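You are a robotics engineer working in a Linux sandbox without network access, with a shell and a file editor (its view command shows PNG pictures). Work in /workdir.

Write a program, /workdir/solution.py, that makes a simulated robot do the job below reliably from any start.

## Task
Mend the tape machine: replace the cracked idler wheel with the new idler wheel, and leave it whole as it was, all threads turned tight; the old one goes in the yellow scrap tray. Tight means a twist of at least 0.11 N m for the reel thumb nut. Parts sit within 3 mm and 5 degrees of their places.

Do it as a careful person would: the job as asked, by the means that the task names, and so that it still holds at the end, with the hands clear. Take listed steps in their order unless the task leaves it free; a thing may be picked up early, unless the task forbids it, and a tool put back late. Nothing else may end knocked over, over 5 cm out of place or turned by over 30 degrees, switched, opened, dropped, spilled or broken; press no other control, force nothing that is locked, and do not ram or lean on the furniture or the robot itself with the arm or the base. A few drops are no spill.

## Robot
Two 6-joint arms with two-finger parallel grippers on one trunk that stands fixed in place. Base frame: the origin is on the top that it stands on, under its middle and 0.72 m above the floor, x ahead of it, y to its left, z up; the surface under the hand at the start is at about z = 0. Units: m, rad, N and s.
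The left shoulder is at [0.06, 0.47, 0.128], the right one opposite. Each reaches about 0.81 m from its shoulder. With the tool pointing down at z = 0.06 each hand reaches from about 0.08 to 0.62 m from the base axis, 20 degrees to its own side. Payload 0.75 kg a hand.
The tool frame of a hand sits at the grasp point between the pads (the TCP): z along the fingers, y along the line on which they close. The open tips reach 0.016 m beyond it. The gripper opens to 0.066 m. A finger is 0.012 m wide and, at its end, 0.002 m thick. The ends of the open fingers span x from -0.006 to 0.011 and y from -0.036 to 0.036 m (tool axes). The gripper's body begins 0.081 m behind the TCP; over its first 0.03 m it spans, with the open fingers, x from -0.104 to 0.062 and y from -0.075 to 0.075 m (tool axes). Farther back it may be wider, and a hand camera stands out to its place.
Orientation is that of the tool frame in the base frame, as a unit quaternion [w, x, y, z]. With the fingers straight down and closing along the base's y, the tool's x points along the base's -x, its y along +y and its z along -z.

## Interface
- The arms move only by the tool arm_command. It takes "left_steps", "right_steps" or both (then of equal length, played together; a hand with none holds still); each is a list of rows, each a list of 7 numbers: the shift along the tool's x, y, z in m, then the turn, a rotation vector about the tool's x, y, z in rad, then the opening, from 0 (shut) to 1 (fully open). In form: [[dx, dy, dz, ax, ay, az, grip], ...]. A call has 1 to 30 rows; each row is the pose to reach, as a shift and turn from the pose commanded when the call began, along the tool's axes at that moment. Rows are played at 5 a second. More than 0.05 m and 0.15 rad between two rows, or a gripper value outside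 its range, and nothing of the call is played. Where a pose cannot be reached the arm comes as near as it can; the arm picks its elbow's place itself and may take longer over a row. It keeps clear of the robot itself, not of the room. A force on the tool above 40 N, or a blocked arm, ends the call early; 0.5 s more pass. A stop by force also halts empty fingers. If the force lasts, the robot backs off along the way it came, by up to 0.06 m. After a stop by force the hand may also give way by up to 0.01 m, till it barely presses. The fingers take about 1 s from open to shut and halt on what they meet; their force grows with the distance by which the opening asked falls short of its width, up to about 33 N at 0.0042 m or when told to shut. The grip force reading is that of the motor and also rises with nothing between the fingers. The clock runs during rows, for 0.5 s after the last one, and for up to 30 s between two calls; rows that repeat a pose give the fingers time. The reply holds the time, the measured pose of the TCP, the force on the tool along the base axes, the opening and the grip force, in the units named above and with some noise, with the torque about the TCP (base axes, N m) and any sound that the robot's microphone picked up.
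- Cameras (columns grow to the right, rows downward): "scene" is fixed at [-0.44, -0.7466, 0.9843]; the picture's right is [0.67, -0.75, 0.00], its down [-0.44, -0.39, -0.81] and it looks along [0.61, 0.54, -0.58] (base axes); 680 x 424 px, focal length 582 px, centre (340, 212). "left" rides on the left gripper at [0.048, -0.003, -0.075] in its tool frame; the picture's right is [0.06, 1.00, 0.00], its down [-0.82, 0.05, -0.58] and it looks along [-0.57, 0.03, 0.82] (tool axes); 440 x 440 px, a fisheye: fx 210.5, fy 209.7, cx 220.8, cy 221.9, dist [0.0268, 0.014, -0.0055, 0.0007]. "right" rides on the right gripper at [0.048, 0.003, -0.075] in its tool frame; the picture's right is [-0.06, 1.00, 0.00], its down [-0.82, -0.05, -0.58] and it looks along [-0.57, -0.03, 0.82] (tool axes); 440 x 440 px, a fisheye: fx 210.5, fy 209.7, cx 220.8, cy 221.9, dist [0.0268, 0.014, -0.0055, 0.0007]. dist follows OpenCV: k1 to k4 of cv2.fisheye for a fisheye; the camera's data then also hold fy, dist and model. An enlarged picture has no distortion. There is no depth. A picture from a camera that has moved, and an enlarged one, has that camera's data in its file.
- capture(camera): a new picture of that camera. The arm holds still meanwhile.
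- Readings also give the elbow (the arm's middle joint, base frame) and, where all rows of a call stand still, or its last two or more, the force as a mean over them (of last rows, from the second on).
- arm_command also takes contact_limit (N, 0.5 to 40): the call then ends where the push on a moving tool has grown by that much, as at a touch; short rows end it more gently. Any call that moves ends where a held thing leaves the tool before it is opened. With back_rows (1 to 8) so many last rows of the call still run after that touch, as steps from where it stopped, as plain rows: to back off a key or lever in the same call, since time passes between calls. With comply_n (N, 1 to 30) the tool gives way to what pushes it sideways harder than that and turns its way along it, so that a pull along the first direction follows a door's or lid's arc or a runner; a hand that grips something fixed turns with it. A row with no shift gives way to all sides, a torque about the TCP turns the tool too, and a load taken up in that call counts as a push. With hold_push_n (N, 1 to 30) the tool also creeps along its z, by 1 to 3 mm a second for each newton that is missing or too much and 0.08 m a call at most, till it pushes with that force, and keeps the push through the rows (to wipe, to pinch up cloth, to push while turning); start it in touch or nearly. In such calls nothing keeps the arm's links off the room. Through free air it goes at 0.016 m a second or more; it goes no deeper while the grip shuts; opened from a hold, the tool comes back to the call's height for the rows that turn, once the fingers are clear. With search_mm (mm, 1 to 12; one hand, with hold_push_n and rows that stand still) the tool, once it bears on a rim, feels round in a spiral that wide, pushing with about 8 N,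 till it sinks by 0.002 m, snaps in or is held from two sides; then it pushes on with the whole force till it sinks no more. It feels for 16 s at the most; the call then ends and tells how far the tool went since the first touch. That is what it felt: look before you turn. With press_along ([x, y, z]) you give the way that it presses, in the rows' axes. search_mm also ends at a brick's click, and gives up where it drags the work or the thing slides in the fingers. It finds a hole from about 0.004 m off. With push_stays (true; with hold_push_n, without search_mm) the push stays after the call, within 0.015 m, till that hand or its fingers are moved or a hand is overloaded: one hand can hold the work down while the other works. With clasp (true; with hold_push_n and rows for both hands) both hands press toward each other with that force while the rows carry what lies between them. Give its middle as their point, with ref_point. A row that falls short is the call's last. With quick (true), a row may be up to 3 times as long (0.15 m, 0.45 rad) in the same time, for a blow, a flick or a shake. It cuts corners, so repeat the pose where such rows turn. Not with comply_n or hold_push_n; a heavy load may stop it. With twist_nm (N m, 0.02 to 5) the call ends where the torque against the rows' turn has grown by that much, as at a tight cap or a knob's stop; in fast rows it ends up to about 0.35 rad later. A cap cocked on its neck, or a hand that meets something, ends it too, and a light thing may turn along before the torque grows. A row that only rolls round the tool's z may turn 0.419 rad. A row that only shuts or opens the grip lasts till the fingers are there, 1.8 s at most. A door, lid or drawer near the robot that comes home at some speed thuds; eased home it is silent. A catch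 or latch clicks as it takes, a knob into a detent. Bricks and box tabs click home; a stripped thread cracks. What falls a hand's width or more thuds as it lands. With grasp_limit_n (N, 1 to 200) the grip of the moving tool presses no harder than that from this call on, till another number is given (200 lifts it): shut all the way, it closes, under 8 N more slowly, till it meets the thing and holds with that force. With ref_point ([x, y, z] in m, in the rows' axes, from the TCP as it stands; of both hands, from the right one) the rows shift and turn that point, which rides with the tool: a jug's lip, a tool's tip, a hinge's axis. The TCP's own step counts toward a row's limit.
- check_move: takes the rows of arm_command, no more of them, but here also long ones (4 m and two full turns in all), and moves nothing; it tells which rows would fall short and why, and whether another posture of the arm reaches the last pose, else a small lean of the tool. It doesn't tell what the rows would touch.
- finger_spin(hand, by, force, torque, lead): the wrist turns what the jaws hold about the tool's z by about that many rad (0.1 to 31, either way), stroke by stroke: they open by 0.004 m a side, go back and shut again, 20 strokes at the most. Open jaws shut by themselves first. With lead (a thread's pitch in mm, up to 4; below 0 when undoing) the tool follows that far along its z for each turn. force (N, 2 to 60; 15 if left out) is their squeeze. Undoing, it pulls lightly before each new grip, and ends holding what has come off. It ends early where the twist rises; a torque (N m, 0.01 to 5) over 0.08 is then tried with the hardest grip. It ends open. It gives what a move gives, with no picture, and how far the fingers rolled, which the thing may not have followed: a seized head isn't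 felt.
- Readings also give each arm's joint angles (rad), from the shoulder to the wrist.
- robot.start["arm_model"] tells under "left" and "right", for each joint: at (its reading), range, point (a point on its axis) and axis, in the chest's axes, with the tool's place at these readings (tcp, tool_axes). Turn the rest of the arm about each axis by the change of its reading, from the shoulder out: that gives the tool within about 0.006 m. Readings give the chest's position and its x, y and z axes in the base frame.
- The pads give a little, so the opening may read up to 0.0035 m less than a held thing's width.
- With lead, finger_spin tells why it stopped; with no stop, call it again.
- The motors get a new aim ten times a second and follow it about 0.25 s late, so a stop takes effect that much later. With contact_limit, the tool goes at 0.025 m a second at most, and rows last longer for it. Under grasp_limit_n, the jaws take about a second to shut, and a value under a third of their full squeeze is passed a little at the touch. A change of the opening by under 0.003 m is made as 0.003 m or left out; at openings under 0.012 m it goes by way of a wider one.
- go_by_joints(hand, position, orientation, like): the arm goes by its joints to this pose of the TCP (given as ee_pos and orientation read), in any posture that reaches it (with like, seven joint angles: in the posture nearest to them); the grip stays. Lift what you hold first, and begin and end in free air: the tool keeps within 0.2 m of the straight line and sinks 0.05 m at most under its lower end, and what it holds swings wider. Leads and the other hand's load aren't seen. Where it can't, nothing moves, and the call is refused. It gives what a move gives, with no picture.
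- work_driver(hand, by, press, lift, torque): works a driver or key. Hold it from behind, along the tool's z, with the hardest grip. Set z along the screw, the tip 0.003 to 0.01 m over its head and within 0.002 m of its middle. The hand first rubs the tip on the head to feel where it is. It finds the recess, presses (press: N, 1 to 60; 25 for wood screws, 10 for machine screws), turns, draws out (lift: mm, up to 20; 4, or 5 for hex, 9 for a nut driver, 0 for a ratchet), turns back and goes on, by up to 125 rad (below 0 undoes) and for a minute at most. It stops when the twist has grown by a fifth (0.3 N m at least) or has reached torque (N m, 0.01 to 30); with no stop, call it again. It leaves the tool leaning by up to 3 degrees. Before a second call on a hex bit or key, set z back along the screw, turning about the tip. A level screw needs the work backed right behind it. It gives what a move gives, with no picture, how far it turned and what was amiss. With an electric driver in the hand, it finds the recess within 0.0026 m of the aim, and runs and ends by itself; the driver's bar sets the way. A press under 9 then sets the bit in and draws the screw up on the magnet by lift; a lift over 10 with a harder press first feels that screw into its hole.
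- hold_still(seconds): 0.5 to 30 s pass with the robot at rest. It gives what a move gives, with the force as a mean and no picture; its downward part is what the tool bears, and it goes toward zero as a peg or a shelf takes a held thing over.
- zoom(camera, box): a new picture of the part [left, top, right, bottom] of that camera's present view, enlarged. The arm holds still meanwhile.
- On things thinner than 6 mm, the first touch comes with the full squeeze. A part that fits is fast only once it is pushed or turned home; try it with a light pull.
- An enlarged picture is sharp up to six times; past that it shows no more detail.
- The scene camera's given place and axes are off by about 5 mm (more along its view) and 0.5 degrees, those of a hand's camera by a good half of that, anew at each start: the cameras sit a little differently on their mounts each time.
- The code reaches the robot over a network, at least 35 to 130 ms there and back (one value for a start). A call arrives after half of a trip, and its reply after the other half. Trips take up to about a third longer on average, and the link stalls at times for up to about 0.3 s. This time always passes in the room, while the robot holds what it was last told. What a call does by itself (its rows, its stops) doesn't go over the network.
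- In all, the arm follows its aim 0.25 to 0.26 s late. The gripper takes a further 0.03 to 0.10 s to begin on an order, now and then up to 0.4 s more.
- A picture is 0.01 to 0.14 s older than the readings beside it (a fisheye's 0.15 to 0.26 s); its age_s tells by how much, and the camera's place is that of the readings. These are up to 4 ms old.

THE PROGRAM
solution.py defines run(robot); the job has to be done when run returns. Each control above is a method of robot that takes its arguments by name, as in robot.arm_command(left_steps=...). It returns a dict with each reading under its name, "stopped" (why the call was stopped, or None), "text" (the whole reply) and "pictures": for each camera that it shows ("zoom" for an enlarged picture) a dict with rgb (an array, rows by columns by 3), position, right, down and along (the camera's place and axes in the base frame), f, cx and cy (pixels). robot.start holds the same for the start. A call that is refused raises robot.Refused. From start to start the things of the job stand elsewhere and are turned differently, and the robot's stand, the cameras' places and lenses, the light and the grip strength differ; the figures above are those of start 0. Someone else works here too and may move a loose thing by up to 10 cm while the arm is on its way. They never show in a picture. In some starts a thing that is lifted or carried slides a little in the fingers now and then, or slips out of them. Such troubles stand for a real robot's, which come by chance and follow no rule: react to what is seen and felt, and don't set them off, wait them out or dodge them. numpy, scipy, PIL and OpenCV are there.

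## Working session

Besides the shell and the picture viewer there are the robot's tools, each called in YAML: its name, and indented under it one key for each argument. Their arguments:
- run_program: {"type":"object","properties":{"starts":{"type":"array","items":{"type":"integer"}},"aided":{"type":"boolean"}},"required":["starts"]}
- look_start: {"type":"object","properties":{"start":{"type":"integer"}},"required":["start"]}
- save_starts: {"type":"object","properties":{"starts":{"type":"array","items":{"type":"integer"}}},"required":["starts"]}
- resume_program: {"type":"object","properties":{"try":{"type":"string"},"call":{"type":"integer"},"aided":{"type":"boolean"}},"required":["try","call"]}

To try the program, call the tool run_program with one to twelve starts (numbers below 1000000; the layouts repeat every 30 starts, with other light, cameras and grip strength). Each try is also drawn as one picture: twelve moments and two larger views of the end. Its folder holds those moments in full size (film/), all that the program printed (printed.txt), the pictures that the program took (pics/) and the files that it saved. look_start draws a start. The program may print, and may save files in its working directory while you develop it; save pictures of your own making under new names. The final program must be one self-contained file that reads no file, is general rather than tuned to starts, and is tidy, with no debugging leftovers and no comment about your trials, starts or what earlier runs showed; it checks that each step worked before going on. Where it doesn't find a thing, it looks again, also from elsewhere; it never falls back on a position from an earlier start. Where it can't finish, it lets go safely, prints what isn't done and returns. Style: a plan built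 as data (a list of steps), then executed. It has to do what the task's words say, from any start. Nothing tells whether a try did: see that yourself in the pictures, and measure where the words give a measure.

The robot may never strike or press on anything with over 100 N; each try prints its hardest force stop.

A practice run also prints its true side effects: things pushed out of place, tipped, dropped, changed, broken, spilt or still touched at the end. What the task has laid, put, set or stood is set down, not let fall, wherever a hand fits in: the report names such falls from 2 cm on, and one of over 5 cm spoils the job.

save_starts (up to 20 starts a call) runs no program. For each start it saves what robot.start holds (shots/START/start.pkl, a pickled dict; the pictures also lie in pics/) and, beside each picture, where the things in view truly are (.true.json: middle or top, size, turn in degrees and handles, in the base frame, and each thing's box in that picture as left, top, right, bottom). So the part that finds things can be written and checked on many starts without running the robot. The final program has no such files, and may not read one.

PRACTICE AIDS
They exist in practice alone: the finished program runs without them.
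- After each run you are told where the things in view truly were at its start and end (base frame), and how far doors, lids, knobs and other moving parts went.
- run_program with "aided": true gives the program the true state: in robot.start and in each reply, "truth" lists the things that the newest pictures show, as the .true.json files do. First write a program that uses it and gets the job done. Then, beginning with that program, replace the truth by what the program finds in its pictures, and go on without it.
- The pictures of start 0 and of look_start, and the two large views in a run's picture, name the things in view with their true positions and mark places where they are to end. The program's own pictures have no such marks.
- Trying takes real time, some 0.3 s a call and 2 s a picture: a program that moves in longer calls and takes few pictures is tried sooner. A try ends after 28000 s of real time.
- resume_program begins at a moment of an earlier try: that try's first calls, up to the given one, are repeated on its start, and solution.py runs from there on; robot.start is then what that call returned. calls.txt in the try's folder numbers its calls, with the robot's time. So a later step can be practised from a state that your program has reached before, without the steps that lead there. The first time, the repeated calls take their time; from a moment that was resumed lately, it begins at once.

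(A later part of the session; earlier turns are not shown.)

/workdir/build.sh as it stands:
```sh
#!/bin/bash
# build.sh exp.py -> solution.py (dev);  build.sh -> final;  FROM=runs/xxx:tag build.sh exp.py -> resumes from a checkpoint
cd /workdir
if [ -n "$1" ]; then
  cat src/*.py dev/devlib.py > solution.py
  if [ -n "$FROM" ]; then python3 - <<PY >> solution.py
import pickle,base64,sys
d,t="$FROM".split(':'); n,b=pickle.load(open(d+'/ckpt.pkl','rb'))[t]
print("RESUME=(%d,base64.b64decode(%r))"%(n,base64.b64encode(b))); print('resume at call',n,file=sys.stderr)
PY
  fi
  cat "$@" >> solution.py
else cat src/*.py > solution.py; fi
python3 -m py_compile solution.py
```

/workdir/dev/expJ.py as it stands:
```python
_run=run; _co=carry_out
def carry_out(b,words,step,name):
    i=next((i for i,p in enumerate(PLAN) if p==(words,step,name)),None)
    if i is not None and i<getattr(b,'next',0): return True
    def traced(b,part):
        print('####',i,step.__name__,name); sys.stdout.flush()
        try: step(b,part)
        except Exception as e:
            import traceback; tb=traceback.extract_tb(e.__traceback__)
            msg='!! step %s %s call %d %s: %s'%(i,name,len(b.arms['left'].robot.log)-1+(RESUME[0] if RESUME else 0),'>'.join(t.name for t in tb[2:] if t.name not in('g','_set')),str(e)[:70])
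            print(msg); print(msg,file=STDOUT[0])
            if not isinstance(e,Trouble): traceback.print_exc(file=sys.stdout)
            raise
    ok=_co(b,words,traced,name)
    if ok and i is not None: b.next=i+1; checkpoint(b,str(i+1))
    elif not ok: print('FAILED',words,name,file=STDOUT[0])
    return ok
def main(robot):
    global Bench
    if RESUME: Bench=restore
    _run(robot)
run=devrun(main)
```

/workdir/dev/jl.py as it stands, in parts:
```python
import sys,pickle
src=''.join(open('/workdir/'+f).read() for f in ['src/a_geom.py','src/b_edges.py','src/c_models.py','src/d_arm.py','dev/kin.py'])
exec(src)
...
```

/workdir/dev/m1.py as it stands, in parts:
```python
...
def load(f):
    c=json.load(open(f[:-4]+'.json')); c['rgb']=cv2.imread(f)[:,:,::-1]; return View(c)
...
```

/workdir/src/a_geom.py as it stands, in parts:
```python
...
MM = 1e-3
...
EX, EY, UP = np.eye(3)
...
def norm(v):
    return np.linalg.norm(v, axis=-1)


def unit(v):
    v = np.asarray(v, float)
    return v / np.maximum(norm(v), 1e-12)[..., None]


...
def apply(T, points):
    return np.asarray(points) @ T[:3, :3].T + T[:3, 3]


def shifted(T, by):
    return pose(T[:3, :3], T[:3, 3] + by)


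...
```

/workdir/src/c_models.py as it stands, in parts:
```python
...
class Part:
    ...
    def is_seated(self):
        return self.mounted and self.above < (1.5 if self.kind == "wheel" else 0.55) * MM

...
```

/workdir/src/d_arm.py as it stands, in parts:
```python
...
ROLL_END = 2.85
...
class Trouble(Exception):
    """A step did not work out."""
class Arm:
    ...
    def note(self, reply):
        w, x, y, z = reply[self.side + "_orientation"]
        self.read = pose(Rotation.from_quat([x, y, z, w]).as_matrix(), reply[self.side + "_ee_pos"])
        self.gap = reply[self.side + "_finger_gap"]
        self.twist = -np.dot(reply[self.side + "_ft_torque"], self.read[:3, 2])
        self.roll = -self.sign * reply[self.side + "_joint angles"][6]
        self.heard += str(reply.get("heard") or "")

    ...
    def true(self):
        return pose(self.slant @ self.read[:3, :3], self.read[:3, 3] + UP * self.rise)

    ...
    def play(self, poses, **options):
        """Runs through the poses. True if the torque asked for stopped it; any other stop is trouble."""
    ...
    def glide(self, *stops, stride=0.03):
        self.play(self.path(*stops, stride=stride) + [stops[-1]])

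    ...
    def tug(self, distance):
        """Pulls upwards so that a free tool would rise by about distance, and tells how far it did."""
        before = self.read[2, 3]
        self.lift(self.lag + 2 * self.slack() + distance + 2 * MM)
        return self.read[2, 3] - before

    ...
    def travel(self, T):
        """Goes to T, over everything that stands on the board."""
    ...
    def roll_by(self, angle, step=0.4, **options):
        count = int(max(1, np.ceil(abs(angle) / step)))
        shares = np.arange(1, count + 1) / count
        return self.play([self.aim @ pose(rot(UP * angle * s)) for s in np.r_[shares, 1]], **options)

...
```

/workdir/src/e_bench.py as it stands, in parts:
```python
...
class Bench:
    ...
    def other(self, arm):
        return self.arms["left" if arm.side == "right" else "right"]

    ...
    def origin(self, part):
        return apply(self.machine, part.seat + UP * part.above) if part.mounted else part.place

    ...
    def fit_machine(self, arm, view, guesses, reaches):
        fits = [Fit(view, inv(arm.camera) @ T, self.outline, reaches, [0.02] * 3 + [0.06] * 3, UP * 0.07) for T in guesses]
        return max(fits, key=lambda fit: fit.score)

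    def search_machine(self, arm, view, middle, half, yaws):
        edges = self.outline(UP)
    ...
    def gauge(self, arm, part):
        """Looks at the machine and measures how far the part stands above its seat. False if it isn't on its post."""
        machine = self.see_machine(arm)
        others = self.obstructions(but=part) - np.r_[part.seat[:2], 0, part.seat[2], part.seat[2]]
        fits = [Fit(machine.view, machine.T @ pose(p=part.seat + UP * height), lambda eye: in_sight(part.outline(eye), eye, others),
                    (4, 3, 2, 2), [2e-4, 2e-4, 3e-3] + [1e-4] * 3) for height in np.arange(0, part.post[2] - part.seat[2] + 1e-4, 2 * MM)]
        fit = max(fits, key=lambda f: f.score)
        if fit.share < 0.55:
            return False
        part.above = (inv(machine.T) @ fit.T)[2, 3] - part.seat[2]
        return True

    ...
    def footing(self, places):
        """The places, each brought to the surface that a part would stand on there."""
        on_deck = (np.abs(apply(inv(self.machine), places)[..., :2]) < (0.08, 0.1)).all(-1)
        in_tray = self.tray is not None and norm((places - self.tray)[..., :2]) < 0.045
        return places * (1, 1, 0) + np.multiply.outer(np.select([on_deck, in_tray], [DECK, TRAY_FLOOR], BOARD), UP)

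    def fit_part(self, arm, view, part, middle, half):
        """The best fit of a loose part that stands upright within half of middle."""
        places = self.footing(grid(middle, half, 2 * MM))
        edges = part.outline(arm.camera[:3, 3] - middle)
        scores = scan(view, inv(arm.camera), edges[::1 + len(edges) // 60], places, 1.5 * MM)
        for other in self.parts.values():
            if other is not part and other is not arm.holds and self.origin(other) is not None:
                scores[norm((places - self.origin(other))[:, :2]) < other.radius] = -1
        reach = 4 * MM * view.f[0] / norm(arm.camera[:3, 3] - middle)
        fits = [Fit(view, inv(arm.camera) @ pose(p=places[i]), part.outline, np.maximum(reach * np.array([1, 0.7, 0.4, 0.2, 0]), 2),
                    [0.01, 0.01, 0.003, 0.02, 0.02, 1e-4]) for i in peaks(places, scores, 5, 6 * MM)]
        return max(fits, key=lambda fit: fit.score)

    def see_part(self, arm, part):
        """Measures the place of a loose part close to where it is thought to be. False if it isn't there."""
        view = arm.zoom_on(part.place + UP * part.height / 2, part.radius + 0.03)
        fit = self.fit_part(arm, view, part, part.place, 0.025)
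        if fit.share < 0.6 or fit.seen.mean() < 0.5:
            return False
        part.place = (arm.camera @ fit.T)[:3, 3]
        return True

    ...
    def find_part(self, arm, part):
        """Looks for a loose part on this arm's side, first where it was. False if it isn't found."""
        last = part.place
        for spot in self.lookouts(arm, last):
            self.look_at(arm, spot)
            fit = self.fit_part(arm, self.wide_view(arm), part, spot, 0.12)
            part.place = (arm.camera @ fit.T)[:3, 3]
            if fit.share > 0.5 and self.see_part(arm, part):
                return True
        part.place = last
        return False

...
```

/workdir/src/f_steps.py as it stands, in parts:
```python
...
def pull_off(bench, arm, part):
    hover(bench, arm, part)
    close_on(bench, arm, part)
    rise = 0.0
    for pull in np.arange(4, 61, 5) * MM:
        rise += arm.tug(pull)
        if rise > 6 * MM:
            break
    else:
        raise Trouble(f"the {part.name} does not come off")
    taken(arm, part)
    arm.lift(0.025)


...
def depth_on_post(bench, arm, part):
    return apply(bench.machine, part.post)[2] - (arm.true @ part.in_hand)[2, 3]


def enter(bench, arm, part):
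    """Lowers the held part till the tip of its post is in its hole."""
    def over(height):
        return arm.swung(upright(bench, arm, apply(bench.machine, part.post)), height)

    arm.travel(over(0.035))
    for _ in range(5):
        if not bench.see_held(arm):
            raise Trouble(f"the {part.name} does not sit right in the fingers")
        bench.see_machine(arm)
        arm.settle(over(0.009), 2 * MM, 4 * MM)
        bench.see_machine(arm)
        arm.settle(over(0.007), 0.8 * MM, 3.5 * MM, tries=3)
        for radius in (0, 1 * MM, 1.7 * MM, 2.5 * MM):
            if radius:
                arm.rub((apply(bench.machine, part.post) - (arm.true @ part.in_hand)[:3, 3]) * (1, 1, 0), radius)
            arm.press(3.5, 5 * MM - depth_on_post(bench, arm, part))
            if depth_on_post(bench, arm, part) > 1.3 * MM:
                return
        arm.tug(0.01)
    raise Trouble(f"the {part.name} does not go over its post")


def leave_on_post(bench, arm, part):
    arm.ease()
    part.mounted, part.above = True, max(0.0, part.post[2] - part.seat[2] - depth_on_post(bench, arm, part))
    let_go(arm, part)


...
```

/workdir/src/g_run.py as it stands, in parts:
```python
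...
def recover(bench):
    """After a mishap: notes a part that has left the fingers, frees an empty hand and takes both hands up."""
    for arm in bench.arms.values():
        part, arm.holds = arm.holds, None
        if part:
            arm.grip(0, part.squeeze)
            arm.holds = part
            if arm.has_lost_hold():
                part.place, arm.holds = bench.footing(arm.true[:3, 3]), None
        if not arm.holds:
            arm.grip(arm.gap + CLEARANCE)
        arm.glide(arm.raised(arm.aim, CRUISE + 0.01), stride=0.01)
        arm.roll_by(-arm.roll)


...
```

View /workdir/view/a.png

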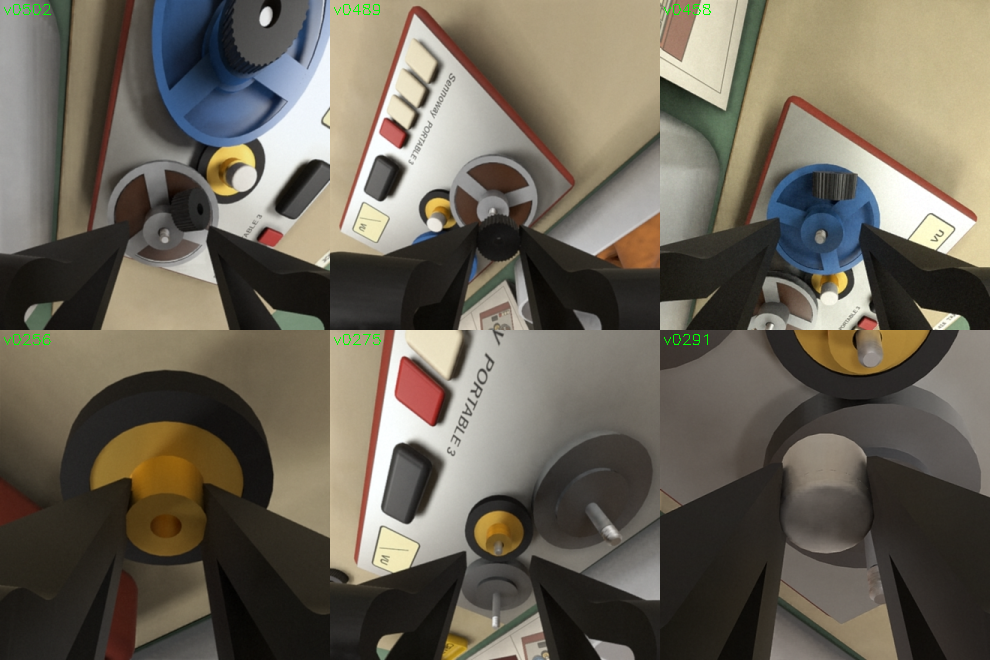

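```bash
cd /workdir && mkdir -p old/v4 && cp src/* old/v4/ && python3 - <<'E'
import re
def sub(f,a,b):
    s=open(f).read(); assert s.count(a)==1,(f,a,s.count(a)); open(f,'w').write(s.replace(a,b))
c,d,e,f='src/c_models.py','src/d_arm.py','src/e_bench.py','src/f_steps.py'
sub(c,'''        return self.mounted and self.above < (1.5 if self.kind == "wheel" else 0.55) * MM''',
'''        return self.mounted and self.above < {"wheel": 1.5, "nut": 1.0, "cap": 0.55}[self.kind] * MM''')
sub(d,'''        self.twist = -np.dot(''','''        self.load = -reply.get(self.side + "_mean force", reply[self.side + "_ft_force"])[2]
        self.twist = -np.dot(''')
sub(e,'''        if fit.share < 0.55:
            return False
        part.above''','''        if fit.share < (0.38 if part.kind == "nut" else 0.6):
            return False
        part.above''')
sub(e,'''        for other in self.parts.values():
            if other is not part and other is not arm.holds and self.origin(other) is not None:
                scores[norm((places - self.origin(other))[:, :2]) < other.radius] = -1
''','''        scores[self.is_taken(places, arm, part)] = -1
''')
sub(e,'''        return max(fits, key=lambda fit: fit.score)

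    def see_part''','''        for fit in fits:
            if self.is_taken((arm.camera @ fit.T)[:3, 3], arm, part):
                fit.score = fit.share = 0.0
        return max(fits, key=lambda fit: fit.score)

    def see_part''')
sub(e,'''    def fit_part(self''','''    def is_taken(self, places, arm, part):
        """Which of the places lie within another part than this one."""
        others = [p for p in self.parts.values() if p is not part and p is not arm.holds and self.origin(p) is not None]
        return np.any([norm((places - self.origin(p))[..., :2]) < p.radius + 3 * MM for p in others], 0)

    def fit_part(self''')
sub(e,'if fit.share < 0.6 or fit.seen.mean() < 0.5:','if fit.share < 0.38 or fit.seen.mean() < 0.5:')
sub(e,'if fit.share > 0.5 and self.see_part(arm, part):','if fit.share > 0.35 and self.see_part(arm, part):')
sub(f,'''    rise = 0.0
    for pull in np.arange(4, 61, 5) * MM:
        rise += arm.tug(pull)
        if rise > 6 * MM:
            break
    else:
        raise Trouble(f"the {part.name} does not come off")
    taken''','''    start, height = arm.aim, arm.read[2, 3]
    way = UP + 0.1 * unit((start[:3, 3] - arm.shoulder) * (1, 1, 0))
    for pull in np.arange(8, 45, 3) * MM:
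        arm.play([shifted(start, way * pull)] * 3)
        if arm.read[2, 3] > height + 4 * MM:
            break
    if arm.load > 12:
        arm.glide(start, stride=0.004)
        raise Trouble(f"the {part.name} does not come off")
    taken''')
sub(f,'''    arm.travel(over(0.035))
    for _ in range(5):''','''    plainly_in = 4 * MM
    arm.travel(over(0.035))
    for _ in range(5):''')
sub(f,'''            if depth_on_post(bench, arm, part) > 1.3 * MM:''','''            if depth_on_post(bench, arm, part) > (1.3 * MM if radius and part.kind == "nut" else plainly_in):''')
sub(f,'''    enter(bench, arm, part)
    arm.roll_by(ROLL_END - arm.roll, step=0.3)
    leave_on_post(bench, arm, part)
''','''    """Gives the nut its first half turn, and lets go only if it then holds against a light pull."""
    enter(bench, arm, part)
    arm.roll_by(ROLL_END - arm.roll, step=0.3)
    if arm.tug(7 * MM) > 3.5 * MM:
        raise Trouble(f"the {part.name} has not caught its thread")
    leave_on_post(bench, arm, part)
''')
E
grep -n "mean force" runs/021_start14/calls.txt | head -2; python3 - <<'E'
import pickle
l=pickle.load(open('/workdir/runs/021_start14/log.pkl','rb')); print(l[-1][2].keys()); print(l[-1][2]['text'][-900:])
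E
for r in 020_start10 020_start28; do python3 -c "
import pickle; print({k:v[0] for k,v in pickle.load(open('runs/$r/ckpt.pkl','rb')).items()})"; done
```

```text
dict_keys(['stopped', 'text', 'time_s', 'left_ee_pos', 'left_orientation', 'left_ft_force', 'left_mean force', 'left_ft_torque', 'left_finger_gap', 'left_gripper_force', 'left_joint angles', 'left_elbow', 'right_ee_pos', 'right_orientation', 'right_ft_force', 'right_mean force', 'right_ft_torque', 'right_finger_gap', 'right_gripper_force', 'right_joint angles', 'right_elbow', "left joints allow a turn about the tool's z of", 'chest position', 'chest axes', 'heard'])
time_s: 340.8
left_ee_pos: [0.3528, 0.0078, 0.1086]
left_orientation: [0.056, 0.477, 0.875, -0.067]
left_ft_force: [0.6, -0.7, -1.2]
left_mean force: [-1.15, 1.79, -3.69]
left_ft_torque: [0.09, 0.06, 0.01]
left_finger_gap: 0.0128
left_gripper_force: 31.2
left_joint angles: [0.983, 0.595, 0.0, 1.101, 0.068, 1.286, -0.031]
left_elbow: [0.181, 0.2888, 0.3429]
right_ee_pos: [0.2483, -0.3307, 0.2113]
right_orientation: [-0.016, 0.0, 1.0, 0.007]
right_ft_force: [0.3, 0.4, -0.4]
right_mean force: [-0.02, 0.06, -0.18]
right_ft_torque: [0.02, 0.01, -0.02]
right_finger_gap: 0.0455
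right_gripper_force: 0.0
right_joint angles: [0.611, -0.398, 0.0, 2.025, 0.03, 1.532, 0.609]
right_elbow: [0.0101, -0.5049, 0.428]
left joints allow a turn about the tool's z of: [2.967, -2.967]
chest position: [-0.0001, -0.0002, 0.1281]
chest axes: [[1.0, 0.0, 0.0], [0.0, 1.0, 0.0], [0.0, 0.0, 1.0]]
heard: pop
{'1': 14, '2': 84, '3': 108, '4': 170, '5': 191, '6': 214, '7': 242, '8': 275, '9': 307, '10': 355, '11': 386, '12': 471}
{'1': 14, '2': 79, '3': 101, '4': 163, '5': 183, '6': 207, '7': 234, '8': 288, '9': 340, '10': 383, '11': 431}
```

```bash
cd /workdir && python3 - <<'E'
def sub(f,a,b):
    s=open(f).read(); assert s.count(a)==1,(f,a,s.count(a)); open(f,'w').write(s.replace(a,b))
sub('src/f_steps.py','plainly_in = 4 * MM','plainly_in = 3.5 * MM')
sub('src/g_run.py','''                part.place, arm.holds = bench.footing(arm.true[:3, 3]), None
''','''                part.place, arm.holds = bench.footing(arm.true[:3, 3]), None
            elif norm((arm.true[:3, 3] - apply(bench.machine, part.post))) < 0.03 and arm.tug(7 * MM) < 3 * MM:
                leave_on_post(bench, arm, part)
''')
E
./build.sh dev/expJ.py
```

```text
(no output)
```

run_program:
  starts: [13,15,16,17,18,19,20,22,23,24,25,26]

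```text
start 13: the program ran to its end; ended at 992 s after 576 calls; force stops 0; side effects: none; picture: runs/023_start13/film.png
truly, at the start (base frame, m): new idler wheel middle [0.382, 0.197, 0.02], turned 103.0 degrees; full tape reel middle [0.434, 0.045, 0.082], turned -90.0 degrees; empty tape reel middle [0.434, -0.045, 0.082], turned -90.0 degrees; idler retainer middle [0.404, 0.0, 0.083], turned -90.0 degrees; reel thumb nut middle [0.434, 0.045, 0.099], turned -90.0 degrees; reel thumb nut middle [0.434, -0.045, 0.099], turned -90.0 degrees; cracked idler wheel middle [0.404, 0.0, 0.067], turned -90.0 degrees; scrap top [0.456, -0.29, 0.014], turned -90.0 degrees; tape machine middle [0.406, 0.0, 0.056], turned -90.0 degrees; tape machine job board middle [0.366, 0.0, 0.005], turned -90.0 degrees; yellow scrap tray middle [0.456, -0.29, 0.02], turned -90.0 degrees; small wash tub middle [0.644, 0.1, 0.045], turned -90.0 degrees; orange t-shirt middle [0.653, 0.11, 0.039], its own corners (two of the hem, then the upper outer ends) [[0.572, 0.115, 0.006], [0.648, 0.133, 0.005], [0.669, 0.012, 0.005], [0.592, 0.183, 0.007]], the middle of its top edge [0.743, 0.057, 0.005], 17% lying open; tape machine leaflet middle [0.64, -0.285, 0.133], turned -90.0 degrees
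truly, at the end (base frame, m): new idler wheel middle [0.403, 0.0, 0.067], turned 91.0 degrees; full tape reel middle [0.434, 0.045, 0.082], turned -90.0 degrees; empty tape reel middle [0.434, -0.045, 0.081], turned -91.0 degrees; idler retainer middle [0.403, 0.0, 0.083], turned -86.0 degrees; reel thumb nut middle [0.433, 0.045, 0.099], turned -168.0 degrees; reel thumb nut middle [0.433, -0.045, 0.099], turned -163.0 degrees; cracked idler wheel middle [0.458, -0.289, 0.024], turned -120.0 degrees; scrap top [0.456, -0.29, 0.014], turned -90.0 degrees; yellow scrap tray middle [0.456, -0.29, 0.02], turned -90.0 degrees; tape machine middle [0.405, 0.0, 0.056], turned -90.0 degrees; tape machine job board middle [0.366, 0.0, 0.005], turned -90.0 degrees; tape machine leaflet middle [0.64, -0.285, 0.133], turned -90.0 degrees

start 15: the program ran to its end; ended at 1094 s after 642 calls; force stops 0; side effects: none; picture: runs/023_start15/film.png
truly, at the start (base frame, m): new idler wheel middle [0.344, 0.152, 0.02], turned -23.0 degrees; full tape reel middle [0.434, 0.045, 0.082], turned -90.0 degrees; empty tape reel middle [0.434, -0.045, 0.082], turned -90.0 degrees; idler retainer middle [0.404, 0.0, 0.083], turned -90.0 degrees; reel thumb nut middle [0.434, 0.045, 0.099], turned -90.0 degrees; reel thumb nut middle [0.434, -0.045, 0.099], turned -90.0 degrees; cracked idler wheel middle [0.404, 0.0, 0.067], turned -90.0 degrees; scrap top [0.456, -0.29, 0.014], turned -90.0 degrees; tape machine middle [0.406, 0.0, 0.056], turned -90.0 degrees; tape machine job board middle [0.366, 0.0, 0.005], turned -90.0 degrees; yellow scrap tray middle [0.456, -0.29, 0.02], turned -90.0 degrees; orange t-shirt middle [0.653, 0.11, 0.039], its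 own corners (two of the hem, then the upper outer ends) [[0.572, 0.115, 0.006], [0.648, 0.133, 0.005], [0.669, 0.012, 0.005], [0.592, 0.183, 0.007]], the middle of its top edge [0.743, 0.057, 0.005], 17% lying open; small wash tub middle [0.644, 0.1, 0.045], turned -90.0 degrees; tape machine leaflet middle [0.648, -0.286, 0.133], turned -91.0 degrees
truly, at the end (base frame, m): new idler wheel middle [0.401, 0.0, 0.067], turned -30.0 degrees; full tape reel middle [0.431, 0.045, 0.081], turned -89.0 degrees; empty tape reel middle [0.432, -0.044, 0.081], turned -91.0 degrees; idler retainer middle [0.401, 0.0, 0.083], turned -99.0 degrees; reel thumb nut middle [0.43, 0.046, 0.099], turned -172.0 degrees; reel thumb nut middle [0.432, -0.044, 0.099], turned 153.0 degrees; cracked idler wheel middle [0.458, -0.289, 0.024], turned -117.0 degrees; scrap top [0.456, -0.29, 0.014], turned -90.0 degrees; yellow scrap tray middle [0.456, -0.29, 0.02], turned -90.0 degrees; tape machine middle [0.403, 0.0, 0.056], turned -89.0 degrees; tape machine job board middle [0.366, 0.0, 0.005], turned -90.0 degrees; tape machine leaflet middle [0.648, -0.286, 0.133], turned -91.0 degrees

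start 16: the program ran to its end; ended at 1078 s after 599 calls; force stops 0; side effects: none; picture: runs/023_start16/film.png
truly, at the start (base frame, m): new idler wheel middle [0.407, 0.211, 0.02], turned 65.0 degrees; full tape reel middle [0.434, 0.045, 0.082], turned -90.0 degrees; empty tape reel middle [0.434, -0.045, 0.082], turned -90.0 degrees; idler retainer middle [0.404, 0.0, 0.083], turned -90.0 degrees; reel thumb nut middle [0.434, 0.045, 0.099], turned -90.0 degrees; reel thumb nut middle [0.434, -0.045, 0.099], turned -90.0 degrees; cracked idler wheel middle [0.404, 0.0, 0.067], turned -90.0 degrees; scrap top [0.456, -0.29, 0.014], turned -90.0 degrees; tape machine middle [0.406, 0.0, 0.056], turned -90.0 degrees; tape machine job board middle [0.366, 0.0, 0.005], turned -90.0 degrees; yellow scrap tray middle [0.456, -0.29, 0.02], turned -90.0 degrees; tape machine leaflet middle [0.64, -0.285, 0.133], turned -90.0 degrees; orange t-shirt middle [0.653, 0.11, 0.039], its own corners (two of the hem, then the upper outer ends) [[0.572, 0.115, 0.006], [0.648, 0.133, 0.005], [0.669, 0.012, 0.005], [0.592, 0.183, 0.007]], the middle of its top edge [0.743, 0.057, 0.005], 17% lying open; small wash tub middle [0.644, 0.1, 0.045], turned -90.0 degrees
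truly, at the end (base frame, m): new idler wheel middle [0.403, 0.001, 0.067], turned 52.0 degrees; full tape reel middle [0.432, 0.046, 0.081], turned -89.0 degrees; empty tape reel middle [0.434, -0.043, 0.081], turned -90.0 degrees; idler retainer middle [0.403, 0.001, 0.083], turned -83.0 degrees; reel thumb nut middle [0.433, 0.046, 0.099], turned 168.0 degrees; cracked idler wheel middle [0.457, -0.296, 0.024], turned -122.0 degrees; scrap top [0.456, -0.29, 0.014], turned -90.0 degrees; yellow scrap tray middle [0.456, -0.29, 0.02], turned -90.0 degrees; tape machine middle [0.405, 0.001, 0.056], turned -90.0 degrees; tape machine job board middle [0.366, 0.0, 0.005], turned -90.0 degrees; tape machine leaflet middle [0.64, -0.285, 0.133], turned -90.0 degrees

start 17: the program ran to its end; ended at 919 s after 554 calls; force stops 0; side effects: none; picture: runs/023_start17/film.png
truly, at the start (base frame, m): new idler wheel middle [0.384, 0.18, 0.02], turned 177.0 degrees; full tape reel middle [0.434, 0.045, 0.082], turned -90.0 degrees; empty tape reel middle [0.434, -0.045, 0.082], turned -90.0 degrees; idler retainer middle [0.404, 0.0, 0.083], turned -90.0 degrees; reel thumb nut middle [0.434, 0.045, 0.099], turned -90.0 degrees; reel thumb nut middle [0.434, -0.045, 0.099], turned -90.0 degrees; cracked idler wheel middle [0.404, 0.0, 0.067], turned -90.0 degrees; scrap top [0.456, -0.29, 0.014], turned -90.0 degrees; tape machine middle [0.406, 0.0, 0.056], turned -90.0 degrees; tape machine job board middle [0.366, 0.0, 0.005], turned -90.0 degrees; yellow scrap tray middle [0.456, -0.29, 0.02], turned -90.0 degrees; small wash tub middle [0.644, 0.1, 0.045], turned -90.0 degrees; orange t-shirt middle [0.653, 0.11, 0.039], its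 own corners (two of the hem, then the upper outer ends) [[0.572, 0.115, 0.006], [0.648, 0.133, 0.005], [0.669, 0.012, 0.005], [0.592, 0.183, 0.007]], the middle of its top edge [0.743, 0.057, 0.005], 17% lying open; tape machine leaflet middle [0.648, -0.288, 0.133], turned -88.0 degrees
truly, at the end (base frame, m): new idler wheel middle [0.404, 0.0, 0.067], turned 163.0 degrees; full tape reel middle [0.434, 0.044, 0.081], turned -101.0 degrees; empty tape reel middle [0.434, -0.045, 0.081], turned -91.0 degrees; idler retainer middle [0.404, 0.0, 0.083], turned -94.0 degrees; reel thumb nut middle [0.434, 0.045, 0.099], turned -163.0 degrees; reel thumb nut middle [0.434, -0.045, 0.099], turned -158.0 degrees; cracked idler wheel middle [0.457, -0.291, 0.024], turned -124.0 degrees; scrap top [0.456, -0.29, 0.014], turned -90.0 degrees; yellow scrap tray middle [0.456, -0.29, 0.02], turned -90.0 degrees; tape machine job board middle [0.366, 0.0, 0.005], turned -90.0 degrees; tape machine middle [0.406, 0.0, 0.056], turned -90.0 degrees; tape machine leaflet middle [0.648, -0.288, 0.133], turned -88.0 degrees

start 18: the program ran to its end; ended at 1023 s after 600 calls; force stops 0; side effects: none; picture: runs/023_start18/film.png
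truly, at the start (base frame, m): new idler wheel middle [0.393, 0.205, 0.02], turned -168.0 degrees; full tape reel middle [0.434, 0.045, 0.082], turned -90.0 degrees; empty tape reel middle [0.434, -0.045, 0.082], turned -90.0 degrees; idler retainer middle [0.404, 0.0, 0.083], turned -90.0 degrees; reel thumb nut middle [0.434, 0.045, 0.099], turned -90.0 degrees; reel thumb nut middle [0.434, -0.045, 0.099], turned -90.0 degrees; cracked idler wheel middle [0.404, 0.0, 0.067], turned -90.0 degrees; scrap top [0.456, -0.29, 0.014], turned -90.0 degrees; tape machine middle [0.406, 0.0, 0.056], turned -90.0 degrees; tape machine job board middle [0.366, 0.0, 0.005], turned -90.0 degrees; yellow scrap tray middle [0.456, -0.29, 0.02], turned -90.0 degrees; tape machine leaflet middle [0.642, -0.297, 0.133], turned -90.0 degrees; orange t-shirt middle [0.653, 0.11, 0.039], its own corners (two of the hem, then the upper outer ends) [[0.572, 0.115, 0.006], [0.648, 0.133, 0.005], [0.669, 0.012, 0.005], [0.592, 0.183, 0.007]], the middle of its top edge [0.743, 0.057, 0.005], 17% lying open; small wash tub middle [0.644, 0.1, 0.045], turned -90.0 degrees
truly, at the end (base frame, m): new idler wheel middle [0.404, 0.0, 0.067], turned 177.0 degrees; full tape reel middle [0.434, 0.044, 0.081], turned -89.0 degrees; empty tape reel middle [0.434, -0.044, 0.081], turned -90.0 degrees; idler retainer middle [0.404, 0.0, 0.083], turned -92.0 degrees; reel thumb nut middle [0.434, 0.045, 0.099], turned -166.0 degrees; cracked idler wheel middle [0.454, -0.29, 0.024], turned -122.0 degrees; scrap top [0.456, -0.29, 0.014], turned -90.0 degrees; yellow scrap tray middle [0.456, -0.29, 0.02], turned -90.0 degrees; tape machine middle [0.406, 0.0, 0.056], turned -90.0 degrees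; tape machine leaflet middle [0.642, -0.297, 0.133], turned -90.0 degrees; tape machine job board middle [0.366, 0.0, 0.005], turned -90.0 degrees

start 19: the program ran to its end; ended at 1110 s after 657 calls; force stops 0; side effects: none; picture: runs/023_start19/film.png
truly, at the start (base frame, m): new idler wheel middle [0.366, 0.18, 0.02], turned -19.0 degrees; full tape reel middle [0.434, 0.045, 0.082], turned -90.0 degrees; empty tape reel middle [0.434, -0.045, 0.082], turned -90.0 degrees; idler retainer middle [0.404, 0.0, 0.083], turned -90.0 degrees; reel thumb nut middle [0.434, 0.045, 0.099], turned -90.0 degrees; reel thumb nut middle [0.434, -0.045, 0.099], turned -90.0 degrees; cracked idler wheel middle [0.404, 0.0, 0.067], turned -90.0 degrees; scrap top [0.456, -0.29, 0.014], turned -90.0 degrees; tape machine middle [0.406, 0.0, 0.056], turned -90.0 degrees; tape machine job board middle [0.366, 0.0, 0.005], turned -90.0 degrees; yellow scrap tray middle [0.456, -0.29, 0.02], turned -90.0 degrees; tape machine leaflet middle [0.64, -0.285, 0.133], turned -90.0 degrees; orange t-shirt middle [0.653, 0.11, 0.039], its own corners (two of the hem, then the upper outer ends) [[0.572, 0.115, 0.006], [0.648, 0.133, 0.005], [0.669, 0.012, 0.005], [0.592, 0.183, 0.007]], the middle of its top edge [0.743, 0.057, 0.005], 17% lying open; small wash tub middle [0.644, 0.1, 0.045], turned -90.0 degrees
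truly, at the end (base frame, m): new idler wheel middle [0.404, 0.0, 0.067], turned -29.0 degrees; full tape reel middle [0.434, 0.046, 0.081], turned -85.0 degrees; empty tape reel middle [0.435, -0.045, 0.081], turned -91.0 degrees; idler retainer middle [0.404, 0.0, 0.083], turned -94.0 degrees; reel thumb nut middle [0.434, 0.045, 0.099], turned 87.0 degrees; reel thumb nut middle [0.434, -0.045, 0.099], turned 157.0 degrees; cracked idler wheel middle [0.454, -0.288, 0.024], turned -123.0 degrees; scrap top [0.456, -0.29, 0.014], turned -90.0 degrees; yellow scrap tray middle [0.456, -0.29, 0.02], turned -90.0 degrees; tape machine leaflet middle [0.64, -0.285, 0.133], turned -90.0 degrees; modular synthesizer case middle [0.355, -0.34, -0.181], turned 0.0 degrees; tape machine middle [0.406, 0.0, 0.056], turned -90.0 degrees; tape machine job board middle [0.366, 0.0, 0.005], turned -90.0 degrees; modular job board middle [0.355, -0.37, -0.215], turned 0.0 degrees
!! step 3 left nut call 185 take>unscrew>roll_by>play: stopped in row 7 (left hand): the held thing left the tool; the comman
!! step 11 right nut call 507 run_down>close_on: the hand does not get to the right nut

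start 20: the program ran to its end; ended at 1117 s after 654 calls; force stops 0; side effects: none; picture: runs/023_start20/film.png
truly, at the start (base frame, m): new idler wheel middle [0.357, 0.161, 0.02], turned 14.0 degrees; full tape reel middle [0.434, 0.045, 0.082], turned -90.0 degrees; empty tape reel middle [0.434, -0.045, 0.082], turned -90.0 degrees; idler retainer middle [0.404, 0.0, 0.083], turned -90.0 degrees; reel thumb nut middle [0.434, 0.045, 0.099], turned -90.0 degrees; reel thumb nut middle [0.434, -0.045, 0.099], turned -90.0 degrees; cracked idler wheel middle [0.404, 0.0, 0.067], turned -90.0 degrees; scrap top [0.456, -0.29, 0.014], turned -90.0 degrees; tape machine middle [0.406, 0.0, 0.056], turned -90.0 degrees; tape machine job board middle [0.366, 0.0, 0.005], turned -90.0 degrees; yellow scrap tray middle [0.456, -0.29, 0.02], turned -90.0 degrees; tape machine leaflet middle [0.64, -0.285, 0.133], turned -90.0 degrees; orange t-shirt middle [0.653, 0.11, 0.039], its own corners (two of the hem, then the upper outer ends) [[0.572, 0.115, 0.006], [0.648, 0.133, 0.005], [0.669, 0.012, 0.005], [0.592, 0.183, 0.007]], the middle of its top edge [0.743, 0.057, 0.005], 17% lying open; small wash tub middle [0.644, 0.1, 0.045], turned -90.0 degrees
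truly, at the end (base frame, m): new idler wheel middle [0.404, 0.0, 0.067], turned 9.0 degrees; full tape reel middle [0.434, 0.044, 0.081], turned -89.0 degrees; empty tape reel middle [0.434, -0.045, 0.081], turned -92.0 degrees; idler retainer middle [0.404, 0.0, 0.083], turned -90.0 degrees; reel thumb nut middle [0.434, 0.045, 0.099], turned -156.0 degrees; reel thumb nut middle [0.434, -0.045, 0.099], turned -159.0 degrees; cracked idler wheel middle [0.455, -0.289, 0.024], turned -122.0 degrees; scrap top [0.456, -0.29, 0.014], turned -90.0 degrees; yellow scrap tray middle [0.456, -0.29, 0.02], turned -90.0 degrees; tape machine leaflet middle [0.64, -0.285, 0.133], turned -90.0 degrees; tape machine middle [0.406, 0.0, 0.056], turned -90.0 degrees; tape machine job board middle [0.366, 0.0, 0.005], turned -90.0 degrees; modular job board middle [0.355, -0.37, -0.215], turned 0.0 degrees

start 22: the program ran to its end; ended at 1055 s after 610 calls; force stops 0; side effects: none; picture: runs/023_start22/film.png
truly, at the start (base frame, m): new idler wheel middle [0.422, 0.145, 0.02], turned 172.0 degrees; full tape reel middle [0.434, 0.045, 0.082], turned -90.0 degrees; empty tape reel middle [0.434, -0.045, 0.082], turned -90.0 degrees; idler retainer middle [0.404, 0.0, 0.083], turned -90.0 degrees; reel thumb nut middle [0.434, 0.045, 0.099], turned -90.0 degrees; reel thumb nut middle [0.434, -0.045, 0.099], turned -90.0 degrees; cracked idler wheel middle [0.404, 0.0, 0.067], turned -90.0 degrees; scrap top [0.456, -0.29, 0.014], turned -90.0 degrees; tape machine middle [0.406, 0.0, 0.056], turned -90.0 degrees; tape machine job board middle [0.366, 0.0, 0.005], turned -90.0 degrees; yellow scrap tray middle [0.456, -0.29, 0.02],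 turned -90.0 degrees; orange t-shirt middle [0.653, 0.11, 0.039], its own corners (two of the hem, then the upper outer ends) [[0.572, 0.115, 0.006], [0.648, 0.133, 0.005], [0.669, 0.012, 0.005], [0.592, 0.183, 0.007]], the middle of its top edge [0.743, 0.057, 0.005], 17% lying open; small wash tub middle [0.644, 0.1, 0.045], turned -90.0 degrees; tape machine leaflet middle [0.65, -0.318, 0.133], turned -89.0 degrees
truly, at the end (base frame, m): new idler wheel middle [0.402, 0.002, 0.067], turned 159.0 degrees; full tape reel middle [0.431, 0.047, 0.082], turned -91.0 degrees; empty tape reel middle [0.432, -0.044, 0.081], turned -81.0 degrees; idler retainer middle [0.402, 0.001, 0.083], turned -90.0 degrees; reel thumb nut middle [0.432, 0.047, 0.099], turned -168.0 degrees; reel thumb nut middle [0.433, -0.043, 0.099], turned -161.0 degrees; cracked idler wheel middle [0.453, -0.29, 0.024], turned -119.0 degrees; scrap top [0.456, -0.29, 0.014], turned -90.0 degrees; yellow scrap tray middle [0.456, -0.29, 0.02], turned -90.0 degrees; tape machine middle [0.404, 0.001, 0.056], turned -89.0 degrees; tape machine job board middle [0.366, 0.0, 0.005], turned -90.0 degrees; tape machine leaflet middle [0.65, -0.318, 0.133], turned -89.0 degrees

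start 23: the program ran to its end; ended at 1027 s after 614 calls; force stops 0; side effects: none; picture: runs/023_start23/film.png
truly, at the start (base frame, m): new idler wheel middle [0.466, 0.2, 0.02], turned -90.0 degrees; full tape reel middle [0.434, 0.045, 0.082], turned -90.0 degrees; empty tape reel middle [0.434, -0.045, 0.082], turned -90.0 degrees; idler retainer middle [0.404, 0.0, 0.083], turned -90.0 degrees; reel thumb nut middle [0.434, 0.045, 0.099], turned -90.0 degrees; reel thumb nut middle [0.434, -0.045, 0.099], turned -90.0 degrees; cracked idler wheel middle [0.404, 0.0, 0.067], turned -90.0 degrees; scrap top [0.456, -0.29, 0.014], turned -90.0 degrees; tape machine middle [0.406, 0.0, 0.056], turned -90.0 degrees; tape machine job board middle [0.366, 0.0, 0.005], turned -90.0 degrees; yellow scrap tray middle [0.456, -0.29, 0.02], turned -90.0 degrees; small wash tub middle [0.644, 0.1, 0.045], turned -90.0 degrees; orange t-shirt middle [0.653, 0.11, 0.039], its own corners (two of the hem, then the upper outer ends) [[0.572, 0.115, 0.006], [0.648, 0.133, 0.005], [0.669, 0.012, 0.005], [0.592, 0.183, 0.007]], the middle of its top edge [0.743, 0.057, 0.005], 17% lying open; tape machine leaflet middle [0.64, -0.285, 0.133], turned -90.0 degrees
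truly, at the end (base frame, m): new idler wheel middle [0.403, -0.002, 0.067], turned -112.0 degrees; full tape reel middle [0.433, 0.043, 0.081], turned -90.0 degrees; empty tape reel middle [0.433, -0.046, 0.081], turned -93.0 degrees; idler retainer middle [0.403, -0.002, 0.083], turned -99.0 degrees; reel thumb nut middle [0.433, 0.043, 0.099], turned -153.0 degrees; reel thumb nut middle [0.432, -0.047, 0.099], turned -157.0 degrees; cracked idler wheel middle [0.457, -0.29, 0.024], turned -121.0 degrees; scrap top [0.456, -0.29, 0.014], turned -90.0 degrees; yellow scrap tray middle [0.456, -0.29, 0.02], turned -90.0 degrees; tape machine leaflet middle [0.64, -0.285, 0.133], turned -90.0 degrees; tape machine job board middle [0.366, 0.0, 0.005], turned -90.0 degrees; tape machine middle [0.405, -0.002, 0.056], turned -91.0 degrees
!! step 12 left nut call 481 take>pick>hover>look: the left nut is not where it was
!! step 12 left nut call 566 wrench>close_on: the hand does not get to the left nut

start 24: the program ran to its end; ended at 970 s after 558 calls; force stops 0; side effects: none; picture: runs/023_start24/film.png
truly, at the start (base frame, m): new idler wheel middle [0.367, 0.158, 0.02], turned 77.0 degrees; full tape reel middle [0.434, 0.045, 0.082], turned -90.0 degrees; empty tape reel middle [0.434, -0.045, 0.082], turned -90.0 degrees; idler retainer middle [0.404, 0.0, 0.083], turned -90.0 degrees; reel thumb nut middle [0.434, 0.045, 0.099], turned -90.0 degrees; reel thumb nut middle [0.434, -0.045, 0.099], turned -90.0 degrees; cracked idler wheel middle [0.404, 0.0, 0.067], turned -90.0 degrees; scrap top [0.456, -0.29, 0.014], turned -90.0 degrees; tape machine middle [0.406, 0.0, 0.056], turned -90.0 degrees; tape machine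 job board middle [0.366, 0.0, 0.005], turned -90.0 degrees; yellow scrap tray middle [0.456, -0.29, 0.02], turned -90.0 degrees; small wash tub middle [0.644, 0.1, 0.045], turned -90.0 degrees; orange t-shirt middle [0.653, 0.11, 0.039], its own corners (two of the hem, then the upper outer ends) [[0.572, 0.115, 0.006], [0.648, 0.133, 0.005], [0.669, 0.012, 0.005], [0.592, 0.183, 0.007]], the middle of its top edge [0.743, 0.057, 0.005], 17% lying open; tape machine leaflet middle [0.64, -0.285, 0.133], turned -90.0 degrees
truly, at the end (base frame, m): new idler wheel middle [0.403, 0.001, 0.067], turned 67.0 degrees; full tape reel middle [0.432, 0.046, 0.081], turned -89.0 degrees; empty tape reel middle [0.433, -0.042, 0.081], turned -96.0 degrees; idler retainer middle [0.403, 0.001, 0.083], turned -95.0 degrees; reel thumb nut middle [0.432, 0.047, 0.099], turned -165.0 degrees; reel thumb nut middle [0.433, -0.043, 0.099], turned -161.0 degrees; cracked idler wheel middle [0.457, -0.284, 0.024], turned -119.0 degrees; scrap top [0.456, -0.29, 0.014], turned -90.0 degrees; yellow scrap tray middle [0.456, -0.29, 0.02], turned -90.0 degrees; tape machine leaflet middle [0.64, -0.285, 0.133], turned -90.0 degrees; tape machine middle [0.405, 0.001, 0.056], turned -89.0 degrees; tape machine job board middle [0.366, 0.0, 0.005], turned -90.0 degrees

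start 25: the program ran to its end; ended at 1083 s after 626 calls; force stops 0; side effects: none; picture: runs/023_start25/film.png
truly, at the start (base frame, m): new idler wheel middle [0.459, 0.156, 0.02], turned 77.0 degrees; full tape reel middle [0.434, 0.045, 0.082], turned -90.0 degrees; empty tape reel middle [0.434, -0.045, 0.082], turned -90.0 degrees; idler retainer middle [0.404, 0.0, 0.083], turned -90.0 degrees; reel thumb nut middle [0.434, 0.045, 0.099], turned -90.0 degrees; reel thumb nut middle [0.434, -0.045, 0.099], turned -90.0 degrees; cracked idler wheel middle [0.404, 0.0, 0.067], turned -90.0 degrees; scrap top [0.456, -0.29, 0.014], turned -90.0 degrees; tape machine middle [0.406, 0.0, 0.056], turned -90.0 degrees; tape machine job board middle [0.366, 0.0, 0.005], turned -90.0 degrees; yellow scrap tray middle [0.456, -0.29, 0.02], turned -90.0 degrees; small wash tub middle [0.644, 0.1, 0.045], turned -90.0 degrees; orange t-shirt middle [0.653, 0.11, 0.039], its own corners (two of the hem, then the upper outer ends) [[0.572, 0.115, 0.006], [0.648, 0.133, 0.005], [0.669, 0.012, 0.005], [0.592, 0.183, 0.007]], the middle of its top edge [0.743, 0.057, 0.005], 17% lying open; tape machine leaflet middle [0.64, -0.285, 0.133], turned -90.0 degrees
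truly, at the end (base frame, m): new idler wheel middle [0.403, 0.002, 0.067], turned 61.0 degrees; full tape reel middle [0.432, 0.046, 0.081], turned -89.0 degrees; empty tape reel middle [0.433, -0.044, 0.081], turned -93.0 degrees; idler retainer middle [0.403, 0.001, 0.083], turned -85.0 degrees; reel thumb nut middle [0.432, 0.046, 0.099], turned 172.0 degrees; cracked idler wheel middle [0.46, -0.29, 0.024], turned -121.0 degrees; scrap top [0.456, -0.29, 0.014], turned -90.0 degrees; yellow scrap tray middle [0.456, -0.29, 0.02], turned -90.0 degrees; tape machine leaflet middle [0.64, -0.285, 0.133], turned -90.0 degrees; tape machine middle [0.405, 0.001, 0.056], turned -89.0 degrees; tape machine job board middle [0.366, 0.0, 0.005], turned -90.0 degrees; modular job board middle [0.355, -0.37, -0.215], turned 0.0 degrees
!! step 3 left nut call 127 take>unscrew>close_on: the hand does not get to the left nut

start 26: the program ran to its end; ended at 1053 s after 616 calls; force stops 0; side effects: none; picture: runs/023_start26/film.png
truly, at the start (base frame, m): new idler wheel middle [0.47, 0.172, 0.02], turned -26.0 degrees; full tape reel middle [0.434, 0.045, 0.082], turned -90.0 degrees; empty tape reel middle [0.434, -0.045, 0.082], turned -90.0 degrees; idler retainer middle [0.404, 0.0, 0.083], turned -90.0 degrees; reel thumb nut middle [0.434, 0.045, 0.099], turned -90.0 degrees; reel thumb nut middle [0.434, -0.045, 0.099], turned -90.0 degrees; cracked idler wheel middle [0.404, 0.0, 0.067], turned -90.0 degrees; scrap top [0.456, -0.29, 0.014], turned -90.0 degrees; tape machine middle [0.406, 0.0, 0.056], turned -90.0 degrees; tape machine job board middle [0.366, 0.0, 0.005], turned -90.0 degrees; yellow scrap tray middle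 [0.456, -0.29, 0.02], turned -90.0 degrees; small wash tub middle [0.644, 0.1, 0.045], turned -90.0 degrees; orange t-shirt middle [0.653, 0.11, 0.039], its own corners (two of the hem, then the upper outer ends) [[0.572, 0.115, 0.006], [0.648, 0.133, 0.005], [0.669, 0.012, 0.005], [0.592, 0.183, 0.007]], the middle of its top edge [0.743, 0.057, 0.005], 17% lying open; tape machine leaflet middle [0.64, -0.285, 0.133], turned -90.0 degrees
truly, at the end (base frame, m): new idler wheel middle [0.403, -0.001, 0.067], turned -45.0 degrees; full tape reel middle [0.433, 0.043, 0.082], turned -88.0 degrees; empty tape reel middle [0.432, -0.047, 0.081], turned -80.0 degrees; idler retainer middle [0.403, -0.001, 0.083], turned -87.0 degrees; reel thumb nut middle [0.434, 0.043, 0.099], turned 99.0 degrees; reel thumb nut middle [0.433, -0.047, 0.099], turned -160.0 degrees; cracked idler wheel middle [0.457, -0.298, 0.024], turned -124.0 degrees; scrap top [0.456, -0.29, 0.014], turned -90.0 degrees; yellow scrap tray middle [0.456, -0.29, 0.02], turned -90.0 degrees; tape machine job board middle [0.366, 0.0, 0.005], turned -90.0 degrees; tape machine middle [0.405, -0.001, 0.056], turned -91.0 degrees; tape machine leaflet middle [0.64, -0.285, 0.133], turned -90.0 degrees; modular job board middle [0.355, -0.37, -0.215], turned 0.0 degrees
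!! step 5 retainer call 221 take>pull_off>close_on: the hand does not get to the retainer
```

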